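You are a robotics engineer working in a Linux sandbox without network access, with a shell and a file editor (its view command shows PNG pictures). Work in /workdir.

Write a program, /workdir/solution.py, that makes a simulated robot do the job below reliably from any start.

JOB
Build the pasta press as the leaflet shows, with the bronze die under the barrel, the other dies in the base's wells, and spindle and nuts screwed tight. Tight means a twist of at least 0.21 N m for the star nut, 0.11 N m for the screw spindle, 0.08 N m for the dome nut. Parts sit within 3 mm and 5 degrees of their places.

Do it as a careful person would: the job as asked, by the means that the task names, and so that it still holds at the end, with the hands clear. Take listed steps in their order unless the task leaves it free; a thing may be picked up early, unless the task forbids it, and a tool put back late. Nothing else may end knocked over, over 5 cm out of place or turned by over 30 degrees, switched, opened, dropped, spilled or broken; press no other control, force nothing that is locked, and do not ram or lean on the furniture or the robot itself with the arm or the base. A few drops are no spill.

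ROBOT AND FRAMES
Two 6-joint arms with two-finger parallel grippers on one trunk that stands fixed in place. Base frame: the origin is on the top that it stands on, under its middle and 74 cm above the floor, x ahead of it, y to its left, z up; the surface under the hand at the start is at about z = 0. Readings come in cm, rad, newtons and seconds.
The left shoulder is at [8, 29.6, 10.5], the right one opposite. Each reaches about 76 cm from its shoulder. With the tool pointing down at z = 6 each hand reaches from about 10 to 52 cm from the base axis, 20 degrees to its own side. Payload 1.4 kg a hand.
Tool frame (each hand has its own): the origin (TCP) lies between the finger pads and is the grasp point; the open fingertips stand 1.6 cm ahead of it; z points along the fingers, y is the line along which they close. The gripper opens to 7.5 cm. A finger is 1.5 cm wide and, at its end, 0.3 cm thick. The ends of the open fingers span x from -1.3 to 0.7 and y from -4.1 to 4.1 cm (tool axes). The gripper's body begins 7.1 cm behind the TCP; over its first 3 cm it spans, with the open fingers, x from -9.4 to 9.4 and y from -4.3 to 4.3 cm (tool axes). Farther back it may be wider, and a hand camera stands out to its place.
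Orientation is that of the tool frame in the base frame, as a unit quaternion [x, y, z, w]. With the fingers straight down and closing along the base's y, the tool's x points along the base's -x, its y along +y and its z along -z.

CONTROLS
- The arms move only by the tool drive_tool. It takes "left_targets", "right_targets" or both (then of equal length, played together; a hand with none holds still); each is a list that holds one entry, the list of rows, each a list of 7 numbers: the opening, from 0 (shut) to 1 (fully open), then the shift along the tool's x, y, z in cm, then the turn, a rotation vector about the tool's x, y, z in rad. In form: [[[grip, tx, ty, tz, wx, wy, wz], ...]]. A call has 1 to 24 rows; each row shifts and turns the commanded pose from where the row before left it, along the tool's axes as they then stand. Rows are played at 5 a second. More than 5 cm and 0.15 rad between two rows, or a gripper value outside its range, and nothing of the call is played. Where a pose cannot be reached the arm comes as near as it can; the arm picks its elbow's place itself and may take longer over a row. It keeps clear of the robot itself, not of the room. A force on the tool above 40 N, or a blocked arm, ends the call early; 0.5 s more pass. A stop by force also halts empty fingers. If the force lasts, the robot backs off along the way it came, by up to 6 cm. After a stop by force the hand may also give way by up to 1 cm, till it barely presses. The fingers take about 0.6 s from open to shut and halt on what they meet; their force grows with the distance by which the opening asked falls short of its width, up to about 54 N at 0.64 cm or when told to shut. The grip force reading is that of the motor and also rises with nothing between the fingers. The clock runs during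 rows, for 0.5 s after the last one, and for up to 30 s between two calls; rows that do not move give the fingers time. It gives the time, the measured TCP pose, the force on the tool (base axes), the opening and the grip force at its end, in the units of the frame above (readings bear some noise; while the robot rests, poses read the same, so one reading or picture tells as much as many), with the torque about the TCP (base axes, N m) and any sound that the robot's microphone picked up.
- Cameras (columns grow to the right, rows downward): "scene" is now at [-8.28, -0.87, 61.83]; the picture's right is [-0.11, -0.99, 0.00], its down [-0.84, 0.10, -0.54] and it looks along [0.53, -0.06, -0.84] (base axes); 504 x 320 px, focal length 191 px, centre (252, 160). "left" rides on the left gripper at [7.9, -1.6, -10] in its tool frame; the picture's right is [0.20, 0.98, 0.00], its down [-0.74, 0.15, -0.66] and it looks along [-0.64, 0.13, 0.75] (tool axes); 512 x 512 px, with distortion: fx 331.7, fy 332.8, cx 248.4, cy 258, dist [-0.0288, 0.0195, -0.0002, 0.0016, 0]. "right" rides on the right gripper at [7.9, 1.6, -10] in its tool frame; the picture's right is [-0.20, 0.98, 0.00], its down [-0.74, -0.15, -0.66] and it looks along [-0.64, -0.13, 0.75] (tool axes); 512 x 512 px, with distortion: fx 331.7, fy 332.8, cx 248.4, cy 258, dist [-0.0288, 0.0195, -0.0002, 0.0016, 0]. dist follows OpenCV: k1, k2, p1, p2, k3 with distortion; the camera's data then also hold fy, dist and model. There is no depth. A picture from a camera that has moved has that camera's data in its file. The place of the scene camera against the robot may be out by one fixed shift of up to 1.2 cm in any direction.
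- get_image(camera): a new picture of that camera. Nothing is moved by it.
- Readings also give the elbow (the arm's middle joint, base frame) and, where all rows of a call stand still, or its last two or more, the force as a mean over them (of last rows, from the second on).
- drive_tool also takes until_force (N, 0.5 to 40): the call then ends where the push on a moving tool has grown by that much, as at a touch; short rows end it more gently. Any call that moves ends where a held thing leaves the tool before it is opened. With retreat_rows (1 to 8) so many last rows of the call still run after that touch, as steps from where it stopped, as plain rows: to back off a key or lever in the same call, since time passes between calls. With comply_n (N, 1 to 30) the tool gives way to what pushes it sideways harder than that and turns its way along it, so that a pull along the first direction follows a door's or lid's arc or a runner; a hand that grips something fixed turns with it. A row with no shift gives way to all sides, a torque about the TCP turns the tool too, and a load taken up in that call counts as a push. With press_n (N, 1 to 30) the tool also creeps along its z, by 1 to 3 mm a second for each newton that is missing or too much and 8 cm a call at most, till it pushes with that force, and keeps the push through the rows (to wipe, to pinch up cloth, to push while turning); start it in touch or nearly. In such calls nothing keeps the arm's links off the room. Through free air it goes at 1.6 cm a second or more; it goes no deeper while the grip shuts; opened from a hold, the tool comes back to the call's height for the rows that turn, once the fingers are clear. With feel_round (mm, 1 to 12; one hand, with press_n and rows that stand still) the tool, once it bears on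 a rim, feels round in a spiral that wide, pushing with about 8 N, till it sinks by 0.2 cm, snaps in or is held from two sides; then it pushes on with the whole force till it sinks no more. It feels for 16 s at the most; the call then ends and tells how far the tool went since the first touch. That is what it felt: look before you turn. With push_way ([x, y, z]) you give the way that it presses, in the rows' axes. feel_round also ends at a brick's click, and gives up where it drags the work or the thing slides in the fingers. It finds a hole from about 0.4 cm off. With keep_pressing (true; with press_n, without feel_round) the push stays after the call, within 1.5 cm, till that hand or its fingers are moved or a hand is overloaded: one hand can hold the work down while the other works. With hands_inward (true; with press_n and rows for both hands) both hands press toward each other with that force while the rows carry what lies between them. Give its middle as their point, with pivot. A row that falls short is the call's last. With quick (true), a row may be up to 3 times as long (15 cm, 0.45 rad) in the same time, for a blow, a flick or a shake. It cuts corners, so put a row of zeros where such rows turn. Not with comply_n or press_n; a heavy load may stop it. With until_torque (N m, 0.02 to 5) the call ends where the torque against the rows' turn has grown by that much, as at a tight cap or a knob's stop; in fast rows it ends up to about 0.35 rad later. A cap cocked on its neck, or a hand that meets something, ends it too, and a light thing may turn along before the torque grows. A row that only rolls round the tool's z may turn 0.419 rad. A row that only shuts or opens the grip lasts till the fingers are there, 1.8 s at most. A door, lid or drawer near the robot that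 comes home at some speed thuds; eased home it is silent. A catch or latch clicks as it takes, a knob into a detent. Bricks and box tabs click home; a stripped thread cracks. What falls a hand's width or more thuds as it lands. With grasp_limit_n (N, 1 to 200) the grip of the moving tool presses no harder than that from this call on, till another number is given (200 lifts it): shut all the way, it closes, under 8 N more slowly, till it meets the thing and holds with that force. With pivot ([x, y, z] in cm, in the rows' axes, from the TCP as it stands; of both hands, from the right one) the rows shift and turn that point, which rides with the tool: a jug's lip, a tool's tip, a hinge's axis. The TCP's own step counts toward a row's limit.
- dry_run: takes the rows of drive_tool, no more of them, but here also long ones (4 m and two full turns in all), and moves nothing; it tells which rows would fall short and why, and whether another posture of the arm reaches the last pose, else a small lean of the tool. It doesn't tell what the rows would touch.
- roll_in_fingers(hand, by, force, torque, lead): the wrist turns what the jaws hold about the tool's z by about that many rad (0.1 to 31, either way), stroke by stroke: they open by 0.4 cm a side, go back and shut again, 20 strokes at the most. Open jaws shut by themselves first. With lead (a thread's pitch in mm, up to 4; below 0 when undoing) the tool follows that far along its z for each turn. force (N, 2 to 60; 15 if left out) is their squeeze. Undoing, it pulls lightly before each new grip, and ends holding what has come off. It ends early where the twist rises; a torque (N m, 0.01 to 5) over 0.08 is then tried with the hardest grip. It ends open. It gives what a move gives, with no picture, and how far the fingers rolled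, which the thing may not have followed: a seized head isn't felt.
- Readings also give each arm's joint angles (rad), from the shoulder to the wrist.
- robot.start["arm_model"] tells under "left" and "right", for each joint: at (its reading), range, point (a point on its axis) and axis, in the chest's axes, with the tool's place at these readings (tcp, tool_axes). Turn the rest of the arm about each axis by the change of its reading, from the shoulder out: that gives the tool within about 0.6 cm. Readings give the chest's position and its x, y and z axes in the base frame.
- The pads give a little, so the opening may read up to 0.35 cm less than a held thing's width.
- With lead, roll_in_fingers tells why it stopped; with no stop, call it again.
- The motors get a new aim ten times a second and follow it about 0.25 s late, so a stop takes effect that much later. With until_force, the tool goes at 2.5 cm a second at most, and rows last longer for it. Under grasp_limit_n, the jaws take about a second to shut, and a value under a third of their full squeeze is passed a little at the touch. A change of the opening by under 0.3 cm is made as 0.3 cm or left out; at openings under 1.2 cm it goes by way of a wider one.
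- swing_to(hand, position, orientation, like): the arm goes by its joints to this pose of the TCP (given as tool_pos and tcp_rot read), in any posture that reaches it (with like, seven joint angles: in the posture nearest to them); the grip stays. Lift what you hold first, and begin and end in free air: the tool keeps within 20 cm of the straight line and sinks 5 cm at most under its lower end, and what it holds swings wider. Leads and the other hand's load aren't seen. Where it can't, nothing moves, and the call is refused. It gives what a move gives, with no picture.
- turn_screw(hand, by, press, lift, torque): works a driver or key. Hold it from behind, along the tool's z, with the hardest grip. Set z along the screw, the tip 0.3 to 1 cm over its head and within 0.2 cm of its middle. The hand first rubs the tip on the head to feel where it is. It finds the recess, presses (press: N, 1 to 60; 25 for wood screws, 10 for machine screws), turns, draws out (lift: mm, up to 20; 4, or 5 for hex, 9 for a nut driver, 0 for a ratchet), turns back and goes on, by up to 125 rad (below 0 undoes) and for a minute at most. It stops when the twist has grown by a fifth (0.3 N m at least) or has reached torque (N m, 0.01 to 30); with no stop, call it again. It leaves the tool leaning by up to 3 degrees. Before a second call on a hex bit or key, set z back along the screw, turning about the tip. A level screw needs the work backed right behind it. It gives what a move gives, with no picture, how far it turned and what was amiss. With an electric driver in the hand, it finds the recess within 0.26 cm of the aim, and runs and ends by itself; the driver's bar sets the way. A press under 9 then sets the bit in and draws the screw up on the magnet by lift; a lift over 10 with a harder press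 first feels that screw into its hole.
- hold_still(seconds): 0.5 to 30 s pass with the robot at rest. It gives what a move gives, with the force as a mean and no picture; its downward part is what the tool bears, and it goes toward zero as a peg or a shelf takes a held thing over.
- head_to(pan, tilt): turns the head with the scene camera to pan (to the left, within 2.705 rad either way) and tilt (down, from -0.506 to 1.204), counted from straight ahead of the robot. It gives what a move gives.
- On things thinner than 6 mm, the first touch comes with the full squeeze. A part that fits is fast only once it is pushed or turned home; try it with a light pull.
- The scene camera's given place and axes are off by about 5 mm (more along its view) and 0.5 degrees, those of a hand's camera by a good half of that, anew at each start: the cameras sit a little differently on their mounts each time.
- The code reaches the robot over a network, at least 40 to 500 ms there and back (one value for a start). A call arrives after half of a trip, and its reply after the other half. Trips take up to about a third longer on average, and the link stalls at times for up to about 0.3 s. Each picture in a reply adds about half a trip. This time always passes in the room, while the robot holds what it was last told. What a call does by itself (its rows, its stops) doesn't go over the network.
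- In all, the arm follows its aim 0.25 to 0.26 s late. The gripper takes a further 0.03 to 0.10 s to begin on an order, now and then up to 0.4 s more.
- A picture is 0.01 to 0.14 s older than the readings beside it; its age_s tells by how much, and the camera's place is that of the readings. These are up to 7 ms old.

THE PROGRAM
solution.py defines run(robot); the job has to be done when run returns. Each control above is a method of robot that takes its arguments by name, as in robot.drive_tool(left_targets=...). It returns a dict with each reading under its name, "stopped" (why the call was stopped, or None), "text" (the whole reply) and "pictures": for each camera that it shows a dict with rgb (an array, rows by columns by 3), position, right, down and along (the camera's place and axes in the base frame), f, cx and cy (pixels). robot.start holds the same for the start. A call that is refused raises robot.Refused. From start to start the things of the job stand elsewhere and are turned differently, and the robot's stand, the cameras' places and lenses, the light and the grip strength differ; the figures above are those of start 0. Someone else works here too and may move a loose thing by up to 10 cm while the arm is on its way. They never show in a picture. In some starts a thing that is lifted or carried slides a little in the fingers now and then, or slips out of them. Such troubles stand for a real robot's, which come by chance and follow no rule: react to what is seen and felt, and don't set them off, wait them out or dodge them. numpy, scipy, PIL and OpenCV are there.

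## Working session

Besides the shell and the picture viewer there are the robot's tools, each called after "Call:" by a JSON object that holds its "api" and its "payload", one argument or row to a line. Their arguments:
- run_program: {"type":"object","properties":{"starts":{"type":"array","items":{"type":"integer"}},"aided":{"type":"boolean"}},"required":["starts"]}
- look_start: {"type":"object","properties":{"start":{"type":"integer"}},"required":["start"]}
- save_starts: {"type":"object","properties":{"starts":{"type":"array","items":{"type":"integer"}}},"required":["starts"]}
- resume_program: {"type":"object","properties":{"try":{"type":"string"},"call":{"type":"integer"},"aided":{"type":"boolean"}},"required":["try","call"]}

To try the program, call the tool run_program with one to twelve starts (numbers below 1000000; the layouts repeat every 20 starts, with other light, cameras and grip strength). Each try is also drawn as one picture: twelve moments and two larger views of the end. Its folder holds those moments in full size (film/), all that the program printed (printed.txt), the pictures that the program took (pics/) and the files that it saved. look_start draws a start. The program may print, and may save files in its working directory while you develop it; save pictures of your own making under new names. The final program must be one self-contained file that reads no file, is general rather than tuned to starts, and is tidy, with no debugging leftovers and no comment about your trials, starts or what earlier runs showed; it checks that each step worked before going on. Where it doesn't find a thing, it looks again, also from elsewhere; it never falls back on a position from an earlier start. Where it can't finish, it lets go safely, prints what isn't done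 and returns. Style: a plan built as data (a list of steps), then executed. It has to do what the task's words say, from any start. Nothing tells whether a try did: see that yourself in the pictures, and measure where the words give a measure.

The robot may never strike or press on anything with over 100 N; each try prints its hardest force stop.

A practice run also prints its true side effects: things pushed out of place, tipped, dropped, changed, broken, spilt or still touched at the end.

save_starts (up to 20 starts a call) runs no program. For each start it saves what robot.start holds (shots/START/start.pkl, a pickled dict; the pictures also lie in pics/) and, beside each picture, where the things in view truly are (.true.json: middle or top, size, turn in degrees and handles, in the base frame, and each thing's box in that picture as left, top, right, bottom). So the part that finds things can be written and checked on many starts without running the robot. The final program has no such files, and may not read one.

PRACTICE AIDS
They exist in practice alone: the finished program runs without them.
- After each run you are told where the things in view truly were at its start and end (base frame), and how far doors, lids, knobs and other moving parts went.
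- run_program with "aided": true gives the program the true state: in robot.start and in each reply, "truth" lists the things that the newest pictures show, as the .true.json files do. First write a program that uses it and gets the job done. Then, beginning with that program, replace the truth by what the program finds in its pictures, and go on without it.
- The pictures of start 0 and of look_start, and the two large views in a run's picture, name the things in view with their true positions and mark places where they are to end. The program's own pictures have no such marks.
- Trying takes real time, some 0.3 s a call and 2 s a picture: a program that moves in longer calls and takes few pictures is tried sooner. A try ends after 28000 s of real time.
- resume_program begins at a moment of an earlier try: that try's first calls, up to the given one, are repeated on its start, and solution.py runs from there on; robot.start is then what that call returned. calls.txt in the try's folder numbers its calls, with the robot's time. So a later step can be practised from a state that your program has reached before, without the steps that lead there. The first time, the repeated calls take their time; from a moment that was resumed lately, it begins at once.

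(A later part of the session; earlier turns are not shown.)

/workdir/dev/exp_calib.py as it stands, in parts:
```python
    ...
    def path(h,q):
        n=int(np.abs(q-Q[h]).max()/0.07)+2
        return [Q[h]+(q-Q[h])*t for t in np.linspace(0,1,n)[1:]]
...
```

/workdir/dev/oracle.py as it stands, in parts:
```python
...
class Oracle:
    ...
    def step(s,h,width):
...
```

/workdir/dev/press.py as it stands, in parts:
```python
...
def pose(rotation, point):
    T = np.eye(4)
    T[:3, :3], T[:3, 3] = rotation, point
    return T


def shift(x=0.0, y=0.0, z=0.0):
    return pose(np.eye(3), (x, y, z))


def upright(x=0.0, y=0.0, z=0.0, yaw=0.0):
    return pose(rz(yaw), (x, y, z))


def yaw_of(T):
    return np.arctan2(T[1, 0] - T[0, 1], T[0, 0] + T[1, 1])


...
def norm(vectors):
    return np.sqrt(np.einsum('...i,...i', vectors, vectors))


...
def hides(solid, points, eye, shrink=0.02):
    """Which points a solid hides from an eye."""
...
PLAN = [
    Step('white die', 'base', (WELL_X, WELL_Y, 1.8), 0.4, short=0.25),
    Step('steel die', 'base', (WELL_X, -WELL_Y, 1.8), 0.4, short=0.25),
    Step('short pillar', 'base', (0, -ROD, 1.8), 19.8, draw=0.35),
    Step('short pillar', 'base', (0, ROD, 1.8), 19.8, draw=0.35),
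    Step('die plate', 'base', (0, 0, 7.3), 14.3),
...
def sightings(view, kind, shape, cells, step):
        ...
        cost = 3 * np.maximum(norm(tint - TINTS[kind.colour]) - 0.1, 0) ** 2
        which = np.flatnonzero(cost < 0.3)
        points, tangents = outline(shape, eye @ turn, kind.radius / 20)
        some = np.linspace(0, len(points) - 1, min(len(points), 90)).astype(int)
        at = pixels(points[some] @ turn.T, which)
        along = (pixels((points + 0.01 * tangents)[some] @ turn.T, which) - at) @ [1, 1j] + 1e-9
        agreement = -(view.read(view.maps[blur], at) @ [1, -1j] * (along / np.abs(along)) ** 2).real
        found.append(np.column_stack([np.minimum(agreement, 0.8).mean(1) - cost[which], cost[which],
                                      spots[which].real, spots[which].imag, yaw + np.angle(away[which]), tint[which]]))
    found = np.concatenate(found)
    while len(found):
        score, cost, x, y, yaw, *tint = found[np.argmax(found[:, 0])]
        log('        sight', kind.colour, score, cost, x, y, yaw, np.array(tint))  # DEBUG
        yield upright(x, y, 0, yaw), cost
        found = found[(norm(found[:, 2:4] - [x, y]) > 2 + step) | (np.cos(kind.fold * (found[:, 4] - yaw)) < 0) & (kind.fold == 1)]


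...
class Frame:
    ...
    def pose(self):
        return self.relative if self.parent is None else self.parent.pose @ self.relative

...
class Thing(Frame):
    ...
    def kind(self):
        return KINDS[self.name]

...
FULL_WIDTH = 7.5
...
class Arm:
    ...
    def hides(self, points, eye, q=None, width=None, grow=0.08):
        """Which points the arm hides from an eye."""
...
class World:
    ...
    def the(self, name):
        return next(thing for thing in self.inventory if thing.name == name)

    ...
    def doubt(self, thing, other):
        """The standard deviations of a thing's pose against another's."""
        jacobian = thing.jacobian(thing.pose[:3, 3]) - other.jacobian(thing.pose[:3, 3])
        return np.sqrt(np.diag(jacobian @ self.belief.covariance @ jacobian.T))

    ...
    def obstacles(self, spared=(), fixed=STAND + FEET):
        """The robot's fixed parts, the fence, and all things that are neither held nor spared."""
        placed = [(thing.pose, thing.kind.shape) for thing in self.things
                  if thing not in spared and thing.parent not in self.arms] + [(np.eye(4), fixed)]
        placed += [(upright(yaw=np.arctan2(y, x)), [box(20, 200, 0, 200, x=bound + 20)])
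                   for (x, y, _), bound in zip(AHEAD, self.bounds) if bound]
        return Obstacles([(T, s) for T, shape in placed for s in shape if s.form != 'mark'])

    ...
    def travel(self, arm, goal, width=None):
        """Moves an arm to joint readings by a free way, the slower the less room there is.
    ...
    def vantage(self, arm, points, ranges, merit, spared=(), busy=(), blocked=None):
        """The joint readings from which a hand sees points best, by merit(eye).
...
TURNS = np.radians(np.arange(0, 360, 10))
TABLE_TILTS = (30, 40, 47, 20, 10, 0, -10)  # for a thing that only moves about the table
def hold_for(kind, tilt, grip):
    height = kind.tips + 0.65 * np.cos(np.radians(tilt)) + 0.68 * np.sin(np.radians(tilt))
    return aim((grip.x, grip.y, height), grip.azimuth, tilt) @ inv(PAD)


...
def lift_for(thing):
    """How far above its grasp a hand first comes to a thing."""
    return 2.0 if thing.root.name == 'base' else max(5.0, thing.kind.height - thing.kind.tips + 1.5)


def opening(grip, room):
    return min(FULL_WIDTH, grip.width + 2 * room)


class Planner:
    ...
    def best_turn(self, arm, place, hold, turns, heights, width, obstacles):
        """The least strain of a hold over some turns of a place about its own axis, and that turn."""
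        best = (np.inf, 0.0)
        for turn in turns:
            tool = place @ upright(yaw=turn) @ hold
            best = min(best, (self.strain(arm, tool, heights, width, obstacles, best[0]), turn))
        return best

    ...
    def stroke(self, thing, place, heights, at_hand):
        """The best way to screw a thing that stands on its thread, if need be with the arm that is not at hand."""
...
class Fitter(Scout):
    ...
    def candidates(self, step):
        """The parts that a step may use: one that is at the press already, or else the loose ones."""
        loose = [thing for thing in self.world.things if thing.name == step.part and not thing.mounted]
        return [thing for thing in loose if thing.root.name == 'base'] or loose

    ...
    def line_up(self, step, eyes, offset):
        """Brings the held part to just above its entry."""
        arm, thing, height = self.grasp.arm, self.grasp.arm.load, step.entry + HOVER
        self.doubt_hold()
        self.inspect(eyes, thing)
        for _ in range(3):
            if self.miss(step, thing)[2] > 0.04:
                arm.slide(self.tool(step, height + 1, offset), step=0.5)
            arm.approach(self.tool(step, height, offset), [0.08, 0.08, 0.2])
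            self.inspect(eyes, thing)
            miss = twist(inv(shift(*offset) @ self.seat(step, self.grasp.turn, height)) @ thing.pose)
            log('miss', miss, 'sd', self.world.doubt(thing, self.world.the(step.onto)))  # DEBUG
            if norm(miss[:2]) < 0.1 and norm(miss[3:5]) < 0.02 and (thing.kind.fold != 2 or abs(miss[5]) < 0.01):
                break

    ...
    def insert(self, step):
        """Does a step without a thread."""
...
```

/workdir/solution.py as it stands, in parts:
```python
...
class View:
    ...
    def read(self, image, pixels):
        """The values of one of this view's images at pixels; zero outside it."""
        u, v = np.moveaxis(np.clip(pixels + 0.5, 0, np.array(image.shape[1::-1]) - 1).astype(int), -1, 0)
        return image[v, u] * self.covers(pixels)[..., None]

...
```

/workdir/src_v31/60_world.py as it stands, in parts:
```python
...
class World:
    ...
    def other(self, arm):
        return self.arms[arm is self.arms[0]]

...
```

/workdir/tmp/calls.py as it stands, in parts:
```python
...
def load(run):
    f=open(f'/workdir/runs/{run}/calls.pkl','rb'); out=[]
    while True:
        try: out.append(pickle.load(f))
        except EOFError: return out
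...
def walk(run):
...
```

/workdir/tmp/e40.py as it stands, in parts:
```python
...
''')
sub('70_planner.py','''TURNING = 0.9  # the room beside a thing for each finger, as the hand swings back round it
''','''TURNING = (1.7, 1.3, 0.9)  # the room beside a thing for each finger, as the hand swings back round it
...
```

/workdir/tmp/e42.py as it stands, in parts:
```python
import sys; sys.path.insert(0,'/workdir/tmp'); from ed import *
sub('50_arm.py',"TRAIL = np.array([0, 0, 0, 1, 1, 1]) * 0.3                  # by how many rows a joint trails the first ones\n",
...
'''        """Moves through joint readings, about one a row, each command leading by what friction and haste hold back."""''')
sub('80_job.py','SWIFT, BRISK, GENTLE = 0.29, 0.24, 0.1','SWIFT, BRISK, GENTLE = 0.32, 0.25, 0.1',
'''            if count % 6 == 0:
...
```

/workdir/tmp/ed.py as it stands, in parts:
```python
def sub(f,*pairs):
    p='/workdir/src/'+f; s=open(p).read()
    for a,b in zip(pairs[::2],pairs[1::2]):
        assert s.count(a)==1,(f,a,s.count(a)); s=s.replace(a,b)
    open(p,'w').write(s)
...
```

```bash
cd /workdir; cat > tmp/lint.py <<'E'
import ast,sys,builtins,re
src=open('/workdir/solution.py').read()
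tree=ast.parse(src)
defs=set(); uses={}
for n in ast.walk(tree):
    if isinstance(n,(ast.FunctionDef,ast.ClassDef)): defs.add(n.name)
    if isinstance(n,ast.Name) and isinstance(n.ctx,ast.Load): uses[n.id]=1
    if isinstance(n,ast.Attribute) and isinstance(n.ctx,ast.Load): uses[n.attr]=1
top=set()
for n in tree.body:
    if isinstance(n,ast.Assign):
        for t in n.targets:
            top|={m.id for m in ast.walk(t) if isinstance(m,ast.Name)}
    if isinstance(n,(ast.Import,ast.ImportFrom)): top|={(a.asname or a.name) for a in n.names}
print('unused defs',sorted(d for d in defs|top if d not in uses and not d.startswith('__')))
attrs={n.attr for n in ast.walk(tree) if isinstance(n,ast.Attribute) and isinstance(n.ctx,ast.Store)}
print('unused attrs',sorted(a for a in attrs if a not in uses))
stores={n.id for n in ast.walk(tree) if isinstance(n,ast.Name) and isinstance(n.ctx,ast.Store)}|{a.arg for n in ast.walk(tree) if isinstance(n,ast.arguments) for a in n.args+n.kwonlyargs+[x for x in (n.vararg,n.kwarg) if x]}|{n.name for n in ast.walk(tree) if isinstance(n,ast.ExceptHandler)}
names={n.id for n in ast.walk(tree) if isinstance(n,ast.Name) and isinstance(n.ctx,ast.Load)}
print('undefined',sorted(n for n in names if n not in stores|defs|top and not hasattr(builtins,n)))
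for f in ast.walk(tree):
    if isinstance(f,ast.FunctionDef):
        st={n.id for n in ast.walk(f) if isinstance(n,ast.Name) and isinstance(n.ctx,ast.Store)}|{a.arg for a in f.args.args}
        ld={n.id for n in ast.walk(f) if isinstance(n,ast.Name) and isinstance(n.ctx,ast.Load)}
        u=st-ld-{'_','self'}
        if u: print('unused local',f.name,u)
print('long lines',[i+1 for i,l in enumerate(src.splitlines()) if len(l)>125])
print('blank runs',[src[:m.start()].count('\n')+1 for m in re.finditer(r'\n\n\n\n',src)])
E
python3 tmp/lint.py; tail -3 tmp/or3.txt tmp/or17.txt
```

```text
unused defs ['doubt', 'run']
unused attrs []
undefined []
unused local sightings {'score'}
long lines [675, 1707, 2024, 2300]
blank runs [31]
tail: option used in invalid context -- 3
```

```bash
cd /workdir; sed -n 22,40p src/10_geometry.py; grep -n "def doubt" -A5 src/60_world.py; for n in 675 1707 2024 2300; do sed -n ${n}p solution.py; done; cat src/75_scout.py; tail -n 3 tmp/or3.txt; tail -n 3 tmp/or17.txt; cat tmp/t3.py; ls runs/035_start406 runs/035_start406/st* | head -50
```

```text
class Trouble(Exception):
    """Something did not go as it should."""


class Blocked(Trouble):
    """There is no free way for an arm."""


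class Halted(Trouble):
    """The robot ended a move early."""


log = print  # DEBUG


# ---------------------------------------------------------------- poses

def rx(angle):
    c, s = np.cos(angle), np.sin(angle)
245:    def doubt(self, thing, other):
246-        """The standard deviations of a thing's pose against another's."""
247-        jacobian = thing.jacobian(thing.pose[:3, 3]) - other.jacobian(thing.pose[:3, 3])
248-        return np.sqrt(np.diag(jacobian @ self.belief.covariance @ jacobian.T))
249-
250-    def cover(self, eye, spared, arms=None):
        found = found[(norm(found[:, 2:4] - [x, y]) > 2 + step) | (np.cos(kind.fold * (found[:, 4] - yaw)) < 0) & (kind.fold == 1)]
        best = max(strokes, key=lambda stroke: min(stroke.size, 2.1) + 0.25 * (stroke.arm is at_hand) + 0.12 * stroke.opening)
                world.travel(watcher, world.vantage(watcher, points, ranges, merit, [arm.load, world.the(step.onto)], readings,
            return self.world.the(step.onto), shift(*step.seat) @ upright(z=step.short * (step.pitch > 0), yaw=self.grasp.turn)


# ---------------------------------------------------------------- getting about and finding things

GAZES = ((0.0, 1.03), (0.45, 0.95), (-0.45, 0.95), (0.0, 0.8))  # pans and tilts of the head
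SEARCH_VIEWS = 12


class Scout:
    """Brings the arms from place to place and keeps track of the things."""

    def __init__(self, robot):
        self.world = World(robot)

    def park(self, arm):
        if sweep(arm.goal - arm.rest) > 1:
            self.world.travel(arm, arm.rest)

    def park_both(self):
        first, second = self.world.arms
        with suppress(Blocked):  # the second may be in its way
            self.park(first)
        self.park(second)
        self.park(first)

    def go(self, arm, goal, busy=(), width=None):
        """Brings an arm to joint readings; the other arm makes way for them, and for those in busy."""
        world, other = self.world, arm.partner
        try:
            if any(world.apart(arm, q, other.q) < ROOMY for q in [goal, *busy]):
                self.park(other)
            world.travel(arm, goal, width)
        except Blocked:
            log('blocked')  # DEBUG
            self.park_both()
            world.travel(arm, goal, width)

    def glance(self, arms, thing):
        """Looks at a thing and its neighbours from these hands; tells the share of each that is in sight."""
        world = self.world
        shares = world.study([world.look(arm) for arm in arms], world.near(thing.middle, 9), thing)
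        return {other: share for other, share in shares.items() if share is not None}

    def inspect(self, arms, thing):
        """A glance that makes sure that the thing, and what stands on the table round it, are at their places."""
        for other, share in self.glance(arms, thing).items():
            if share < (SEEN if other is thing else GONE * (other.parent is None)) and other.name != 'leaflet':
                if other.name not in BULKY and other.parent not in self.world.arms:
                    self.world.forget(other)
                raise Trouble(f'the {other.name} is not where it should be')

    def overview(self):
        """Parks the arms and goes over the table with the head. Tells which cells it has seen."""
        world, seen = self.world, False
        self.park_both()
        for gaze in GAZES:
            view = world.look_down(gaze)
            world.review(view)
            seen = seen | world.seen_cells(view)
            if not any(world.the(name).lost for name in BULKY):
                break
        if world.the('base').lost or world.the('rack').lost:
            raise Trouble('the base or the rack is nowhere to be seen')
        return seen

    def peer(self, point, arms):
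        """Goes over the table round a point with the first of these hands that can. Tells which cells it has seen."""
        world, points = self.world, point + np.vstack([7 * ring(8), ORIGIN])
        spared = [thing for thing in world.near(point, 0) if thing.name != 'leaflet']
        for arm in arms:
            with suppress(Blocked):
                self.go(arm, world.vantage(arm, points, (24, 42), lambda eye: (eye - point)[2] / norm(eye - point) ** 1.5,
                                           spared, [arm.partner.q]))
                view = world.look(arm)
                world.review(view)
                return world.seen_cells(view)
        return False

    def search(self):
        """Looks for all that is missing: where it was last, then near the other things where it has looked least."""
        world = self.world
        hope = np.where(self.overview(), 0.1, 1.0)
        hope *= np.max([np.exp(-((norm(CELLS - thing.middle) - thing.kind.radius) / 24) ** 2) for thing in world.loose], 0)
        hope *= np.max([np.exp(-(norm(CELLS - arm.foot[:3, 3]) / 45) ** 2) for arm in world.arms], 0)
        clues = [thing for thing in world.missing if thing.pose[:2, 3].any()]
        for thing in clues:
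            hope *= 1 + 30 * np.exp(-(norm(CELLS - thing.middle) / 14) ** 2)
        for _ in range(SEARCH_VIEWS):
            if all(thing.name == 'leaflet' for thing in world.missing):
                return
            hope *= world.free_cells()
            odds = (cv2.GaussianBlur(hope.reshape(GRID.shape[:2]), (0, 0), 2).ravel() * (hope > 0)) ** 4
            point = clues.pop().middle if clues else world.random.choice(CELLS, p=odds / odds.sum())
            log('search', [thing.name for thing in world.missing], point)  # DEBUG
            seen = self.peer(point, sorted(world.arms, key=lambda arm: norm(arm.foot[:3, 3] - point)))
            hope *= np.where(seen, 0.1, 1.0) * np.where(norm(CELLS - point) < 7, 0.4, 1.0)

    def survey(self):
        """Finds the things. Looking at some of them from each hand also tells the errors of that arm."""
        world = self.world
        self.overview()
        for arm in world.arms:
            outermost = min(world.loose, key=lambda thing: arm.side * thing.middle[1])
            for point in np.linspace(outermost.pose[:3, 3], world.the('base').pose[:3, 3], 3):
                self.peer(point, [arm])
            self.park(arm)
        if world.missing:
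            self.search()
"""command (tracked) against reading, per call: t3.py RUN a b"""
from looks import *
run,a,b=sys.argv[1],int(sys.argv[2]),int(sys.argv[3]); C=calls(run)
rd=lambda r,h:pose(Rotation.from_quat(r[h+'_tcp_rot']).as_matrix(),r[h+'_tool_pos']); cmd={h:rd(C[0][2],h) for h in SIDES}
for nm,kw,r,n in C[1:]:
    for h in SIDES:
        if nm=='swing_to' and kw['hand']==h: cmd[h]=pose(Rotation.from_quat(kw['orientation']).as_matrix(),kw['position']); rows=[0]
        else:
            rows=kw.get(h+'_targets',[[]])[0]
            for row in rows: cmd[h]=cmd[h]@pose(Rotation.from_rotvec(row[4:]).as_matrix(),row[1:4])
        if not rows: continue
        T=rd(r,h); q=joints_for(SIDES[h],T); qc=joints_for(SIDES[h],cmd[h])
        if a<=n<=b: print(n,nm[:5],h,len(rows),T[:3,3].round(1),'cmd-pos',(10*(cmd[h]-T)[:3,3]).round(0),'q',q.round(2),'dq',None if qc is None else (1000*(qc-q)).round(0),'F',r[h+'_force'],r[h+'_wrist_torque'],{k:v for k,v in kw.items() if k.startswith('until')},'STOP'*bool(r['stopped']),[k for k in r if 'out of' in k])
        if r['stopped'] or any('out of' in k for k in r): cmd[h]=T
runs/035_start406:
calls.pkl
calls.txt
film
film.png
log.txt
looks.pkl
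pics
printed.txt
record.pkl
solution.py
st

runs/035_start406/st:
115.pkl
143.pkl
178.pkl
208.pkl
247.pkl
278.pkl
28.pkl
307.pkl
338.pkl
374.pkl
398.pkl
422.pkl
522.pkl
53.pkl
642.pkl
745.pkl
783.pkl
85.pkl
905.pkl
```

```bash
cd /workdir; python3 - <<'E'
import sys
sys.path.insert(0,'/workdir/tmp')
from ed import *
sub('10_geometry.py', '''    """The robot ended a move early."""


log = print  # DEBUG
''', '''    """The robot ended a move early."""
log = print  # DEBUG
''')
sub('60_world.py', '''    def doubt(self, thing, other):
        """The standard deviations of a thing's pose against another's."""
        jacobian = thing.jacobian(thing.pose[:3, 3]) - other.jacobian(thing.pose[:3, 3])
        return np.sqrt(np.diag(jacobian @ self.belief.covariance @ jacobian.T))

''', '')
sub('80_job.py', "log('miss', miss, 'sd', self.world.doubt(thing, self.world.the(step.onto)))", "log('miss', miss)")
sub('30_vision.py', """spots[which].real, spots[which].imag, yaw + np.angle(away[which]), tint[which]]))""", """spots[which].real, spots[which].imag, yaw + np.angle(away[which])]))""")
sub('30_vision.py', "score, cost, x, y, yaw, *tint = found", "_, cost, x, y, yaw = found")
sub('30_vision.py', """        found = found[(norm(found[:, 2:4] - [x, y]) > 2 + step) | (np.cos(kind.fold * (found[:, 4] - yaw)) < 0) & (kind.fold == 1)]
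""", """        reversed_ = (np.cos(found[:, 4] - yaw) < 0) & (kind.fold == 1)
        found = found[(norm(found[:, 2:4] - [x, y]) > 2 + step) | reversed_]
""")
sub('70_planner.py', """        best = max(strokes, key=lambda stroke: min(stroke.size, 2.1) + 0.25 * (stroke.arm is at_hand) + 0.12 * stroke.opening)
""", """        best = max(strokes, key=lambda way: min(way.size, 2.1) + 0.25 * (way.arm is at_hand) + 0.12 * way.opening)
""")
sub('80_job.py', """                world.travel(watcher, world.vantage(watcher, points, ranges, merit, [arm.load, world.the(step.onto)], readings,
                                                    lambda eye: arm.hides(points, eye, readings[0])), FULL_WIDTH)
""", """                post = world.vantage(watcher, points, ranges, merit, [arm.load, world.the(step.onto)], readings,
                                     lambda eye: arm.hides(points, eye, readings[0]))
                world.travel(watcher, post, FULL_WIDTH)
""")
sub('80_job.py', """            return self.world.the(step.onto), shift(*step.seat) @ upright(z=step.short * (step.pitch > 0), yaw=self.grasp.turn)
""", """            height = step.short if step.pitch else 0.0
            return self.world.the(step.onto), shift(*step.seat) @ upright(z=height, yaw=self.grasp.turn)
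""")
E
grep -n "doubt(" dev/*.py | grep -v press.py; cat dev/replay.py | head -60; ls dev; tail -n 3 tmp/or3.txt; tail -n 3 tmp/or17.txt
```

```text
"""replay.py RUN: feeds a try's record to the debug build; writes log.txt, calls.pkl, looks.pkl, st/ into the try's folder"""
import sys,os,glob,pickle,zlib
sys.path.insert(0,'/workdir/dev'); os.chdir(sorted(glob.glob(f'/workdir/runs/{sys.argv[1]}*'))[0])
if os.path.exists('looks.pkl'): os.remove('looks.pkl')
import full,rig
class Replay:
    class Refused(Exception): pass
    def __init__(s):
        s.f=open('record.pkl','rb'); _,_,r,s.t0=pickle.load(s.f); s.start=pickle.loads(zlib.decompress(r)); s.now=s.t0; s.n=0; s.off=False
    def __getattr__(s,name):
        def call(**k):
            try: nm,kw,r,s.now=pickle.load(s.f)
            except EOFError: raise full.Enough
            s.n+=1
            if (nm,kw)!=(name,k) and not s.off: s.off=True; print('DIVERGED at',s.n,nm,name)
            if nm!=name: raise full.Enough
            r=pickle.loads(zlib.decompress(r))
            if isinstance(r,str): raise s.Refused(r)
            return r
        return call
robot=Replay()
class Clock:
    time=staticmethod(lambda:robot.now); process_time=staticmethod(rig.time.process_time)
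rig.time=full.time=Clock
full.run(robot)
__pycache__
body.py
bundle.py
cfg.json
collect.py
draw.py
exp40.py
exp41.py
exp_calib.py
exp_fine.py
exp_lag.py
exp_nut.py
exp_sp.py
fake.py
full.py
harness.py
keys.json
kin.py
kin0.py
layouts
oracle.py
plans.py
plans2.py
press.py
probe.py
probe2.py
replay.py
rig.py
shapes0.py
shapes1.py
shapes2.py
steps.py
truth.py
vis.py
```

```bash
cd /workdir; cat dev/rig.py | head -120; cat dev/full.py
```

```text
"""development rig: call counting, overlays, state pickles"""
import press, pickle, time, os, json, traceback
from press import *
np.set_printoptions(precision=2,suppress=True,linewidth=170)
NAME={'press base':'base','brass washer':'washer','crosshead bar':'crosshead','brass barrel':'barrel','nylon piston':'piston','hand wheel':'wheel','screw spindle':'spindle'}
def tpose(t):
    T=upright(*t['centre'][:2],t['foot_top_z'][0],np.radians(t['yaw']+90))
    return T@shift(x=3) if t['name']=='press base' else T
def lean(r):
    return {**r,'pictures':{c:{k:v for k,v in p.items() if k!='rgb'} for c,p in r.get('pictures',{}).items()}}
class Rob:
    def __init__(s,robot,n=0):
        s._r=robot; s.start=robot.start; s.Refused=robot.Refused; s.n=n; s.t=robot.start.get('t',0); s.last=robot.start; s.f=open('calls.pkl','wb'); s.t0=time.time(); s.known={}; s.truth=[]; s.job=None
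        pickle.dump(('start',{},robot.start,n),s.f); s.watch(robot.start)
    def watch(s,r):
        if not r.get('truth'): return
        s.truth=r['truth']; held={a.load.name for a in s.job.world.arms if a.load} if s.job else ()
        for t in r['truth']:
            name=NAME.get(t['name'],t['name']); old=s.known.setdefault(name,[]); now=np.array(t['centre']+[t['tilt']/20]); most=2 if name in('short pillar','long pillar','washer','star nut') else 1
            d=[norm(now-o) for o in old]
            if len(old)<most and min(d,default=9)>1.5: old.append(now); continue
            k=int(np.argmin(d))
            if d[k]>.45:
                if len(old)==2:
                    rest=[np.array(u['centre']+[u['tilt']/20]) for u in r['truth'] if u['name']==t['name'] and u is not t]
                    if rest and norm(rest[0]-old[k])<.45: k=1-k
                if name not in held and R[0]: log('    truth',name,old[k][:3],'->',now[:3],'tilt',t['tilt'])
                old[k]=now
    def __getattr__(s,name):
        if name.startswith('_'): raise AttributeError(name)
        f=getattr(s._r,name)
        def call(**k):
            t0=time.time(); r=f(**k); r['real']=time.time()-t0; s.n+=1; s.t=r.get('t',s.t)
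            if 't' in r: s.last=r
            s.watch(r)
            pickle.dump((name,k,lean(r),s.n),s.f); s.f.flush()
            if r.get('stopped'): log('STOPPED',r['stopped'])
            for key in r:
                if 'sound' in key or 'heard' in key or 'out of reach' in key: log('NOTE',key,r[key])
            return r
        return call
R=[None]
def fmt(a):
    if isinstance(a,(float,np.floating)): return f'{a:.2f}'
    if isinstance(a,np.ndarray) and a.shape==(6,): return '['+' '.join(f'{10*x:.1f}' for x in a[:3])+' mm '+' '.join(f'{np.degrees(x):.1f}' for x in a[3:])+' deg]'
    return str(a)
LOGF=[None]
def log(*a):
    if LOGF[0] is None: LOGF[0]=open('log.txt','w')
    print(f'{R[0].n:4d} {R[0].t:6.1f}',*[fmt(x) for x in a],file=LOGF[0],flush=True)
press.log=log
_study=World.study; _view=View.__init__
def view_init(v,picture,camera): _view(v,picture,camera); v.n=R[0].n if R[0] else 0
View.__init__=view_init
def study(w,views,things,suspect=None):
    before={t:t.middle-views[0].eye for t in things}
    sh=_study(w,views,things,suspect)
    cams=[next((a.name for a in w.arms if a.camera is view.camera),'scene') for view in views]
    log('   look',*cams,'; '.join(f'{t.name} {s:.2f} d{10*norm(t.middle-views[0].camera.pose[:3,3]-before[t]):.1f}' for t,s in sh.items() if s is not None))
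    rob=w.robot; w.robot=None; pairs=[a.pairs for a in w.arms]
    for a in w.arms: a.robot=None; a.pairs=[]
    with open('looks.pkl','ab') as f:
        cov=w.belief.covariance; poses=[view.camera.pose for view in views]; w.belief.covariance=None
        for cam,view,T in zip(cams,views,poses): pickle.dump((view.n,cam,T,w,[sh.get(t) for t in w.things]),f)
    w.belief.covariance=cov; w.robot=rob
    for a,p in zip(w.arms,pairs): a.robot=rob; a.pairs=p
    return sh
World.study=study
def set_robot(job,robot):
    job.world.robot=robot
    for a in job.world.arms: a.robot=robot
def save(job,tag):
    rob=job.world.robot; set_robot(job,None); os.makedirs('st',exist_ok=True)
    pickle.dump((job,tag),open(f'st/{rob.n}.pkl','wb')); set_robot(job,rob); log('SAVED',tag,'real',round(time.time()-rob.t0),'cpu',round(time.process_time()))
def true_place(rob,name,near):
    """the true pose of a thing in the true base's frame, nearest to a place in that frame"""
    b=[t for t in rob.truth if t['name']=='press base']
    ts=[t for t in rob.truth if NAME.get(t['name'],t['name'])==name]
    if b and ts: rob.base=tpose(b[0])
    if not ts or not hasattr(rob,'base'): return None
    t=min(ts,key=lambda t:norm((inv(rob.base)@tpose(t))[:3,3]-near))
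    return (inv(rob.base)@tpose(t))[:3,3],t['tilt'],t['yaw']
def begin(robot):
    """returns rob, job or None, tag"""
    cfg=json.load(open('/workdir/dev/cfg.json'))
    if cfg.get('resume'):
        run,n=cfg['resume']; job,tag=pickle.load(open(f'/workdir/runs/{run}/st/{n}.pkl','rb'))
        R[0]=Rob(robot,n); set_robot(job,R[0]); return R[0],job,tag,cfg
    R[0]=Rob(robot); return R[0],None,None,cfg
"""the whole program with logs; cfg: resume [run, call], until, skip, limit (real s), fix (code)"""
from rig import *
class Enough(Exception): pass
_do,_survey,_init,_recover=Job.do,Job.begin,Job.__init__,Job.recover
def crack(job,step):
    thing=job.world.the(step.part); stroke=job.planner.stroke(thing,job.seat(step),(0,step.short),None); arm=stroke.arm
    busy=job.arc(step,stroke,0,stroke.start-np.linspace(0,stroke.size,6)); job.go(arm,busy[0],busy,stroke.opening)
    job.swing_back(step,stroke,0); arm.follow([arm.goal],[0.0])
    for turn in np.arange(0.04,min(stroke.size,1.1),0.04):
        arm.follow(job.arc(step,stroke,0,[stroke.start-turn]*2)); log('   crack',np.degrees(turn),np.degrees(job.turned(step,stroke)),job.twist_felt(step,arm),arm.width,[t['yaw'] for t in R[0].truth if t['name']=='dome nut'])
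    arm.set_width(stroke.opening); job.world.back_off(arm)
def run(robot):
    rob,old,first,cfg=begin(robot); count=[-1]
    if 'layouts' in cfg:
        far=lambda n:sum(min([norm(T[:2,3]-tpose(t)[:2,3]) for name,T in pickle.load(open(f'/workdir/dev/layouts/full{n}.pkl','rb')) if name==NAME.get(t['name'],t['name'])],default=0) for t in robot.start['truth'])
        n=min(range(20),key=far); print('layout',n); cfg.update(cfg['layouts'].get(str(n),{}))
    def init(j,r):
        if old: j.__dict__.update(old.__dict__)
        else: _init(j,r)
        rob.job=j
    def survey(j):
        if not old: _survey(j); save(j,0)
        job=j; exec(cfg.get('fix',''))
    def do(j,step):
        count[0]+=1; k=count[0]
        if k<(first or 0) or k in cfg.get('skip',[]): return
        if k>=cfg.get('until',99) or time.time()-rob.t0>cfg.get('limit',1e9): raise Enough
        _do(j,step)
        near=(inv(j.world.the('base').pose)@j.seat(step))[:3,3]; got=true_place(rob,step.part,near)
        if got: log('TRUE',step.part,got[0],'tilt',got[1],'wanted',near)
        save(j,k+1)
        if k==cfg.get('crack'): crack(j,step)
    def recover(j,step,failures):
        save(j,count[0])
        if failures>cfg.get('patience',9) or time.time()-rob.t0>cfg.get('limit',1e9): raise Enough
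        _recover(j,step,failures)
    Job.__init__,Job.begin,Job.do,Job.recover=init,survey,do,recover
    try: press.run(rob)
    except Enough: print('enough at',count[0])
    except Exception: log(traceback.format_exc()[-1200:]); print('CRASH at',count[0],traceback.format_exc()[-200:])
    print('real',round(time.time()-rob.t0),'cpu',round(time.process_time()))
```

```bash
cd /workdir; python3 build.py; cat > tmp/t406.py <<'E'
import sys,pickle,time
sys.path.insert(0,'/workdir/dev')
import press
from press import *
np.set_printoptions(precision=2,suppress=True,linewidth=170)
job,tag=pickle.load(open('/workdir/runs/035_start406/st/522.pkl','rb'))
w=job.world; step=PLAN[14]
for t in w.things:
    if t.parent is None: print(t.name,t.pose[:3,3],round(np.degrees(yaw_of(t.pose))))
P=job.planner; P.shyness=0; P.failed=[]
th=job.candidates(step)[0]
obst=w.obstacles([th]); kind=th.kind
for tilt in TABLE_TILTS+(-20,55):
    out=[]
    for arm in w.arms:
        hold=hold_for(kind,tilt,kind.grips[0]); turns=TURNS[::6]
        out.append(P.best_turn(arm,th.pose,hold,turns,(0,lift_for(th)),opening(kind.grips[0],0.8),obst))
        out.append(P.best_turn(arm,th.pose,hold,TURNS,(0,lift_for(th)),opening(kind.grips[0],0.8),obst))
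    print(tilt,np.array(out).ravel())
E
python3 tmp/t406.py; tail -n 3 tmp/or3.txt; tail -n 3 tmp/or17.txt
```

```text
leaflet [ 46.66 -12.11   0.24] -2
rack [46.64 33.87 -0.04] 2
base [37.12 10.57 -0.1 ] 8
wheel [ 37.69 -34.41   0.  ] -37
star nut [11.31 41.95 -0.  ] -97
dome nut [ 27.58 -34.38   0.  ] -43
30 [inf  0. inf  0. inf  0. inf  0.]
40 [inf  0. inf  0. inf  0. inf  0.]
47 [inf  0. inf  0. inf  0. inf  0.]
20 [inf  0. inf  0. inf  0. inf  0.]
10 [inf  0. inf  0. inf  0. inf  0.]
0 [ inf 0.   2.33 1.57  inf 0.    inf 0.  ]
-10 [ inf 0.   1.21 1.57  inf 0.    inf 0.  ]
-20 [inf  0. inf  0. inf  0. inf  0.]
55 [inf  0. inf  0. inf  0. inf  0.]
3 sim 1588 (gripped 181) calls 805 pics 207 cpu 57 ['5:  4.9', 'l108', 'l108', 'l114', 'l108'] {} [np.float64(0.37), np.float64(0.32), np.float64(0.37), np.float64(0.52)]
```

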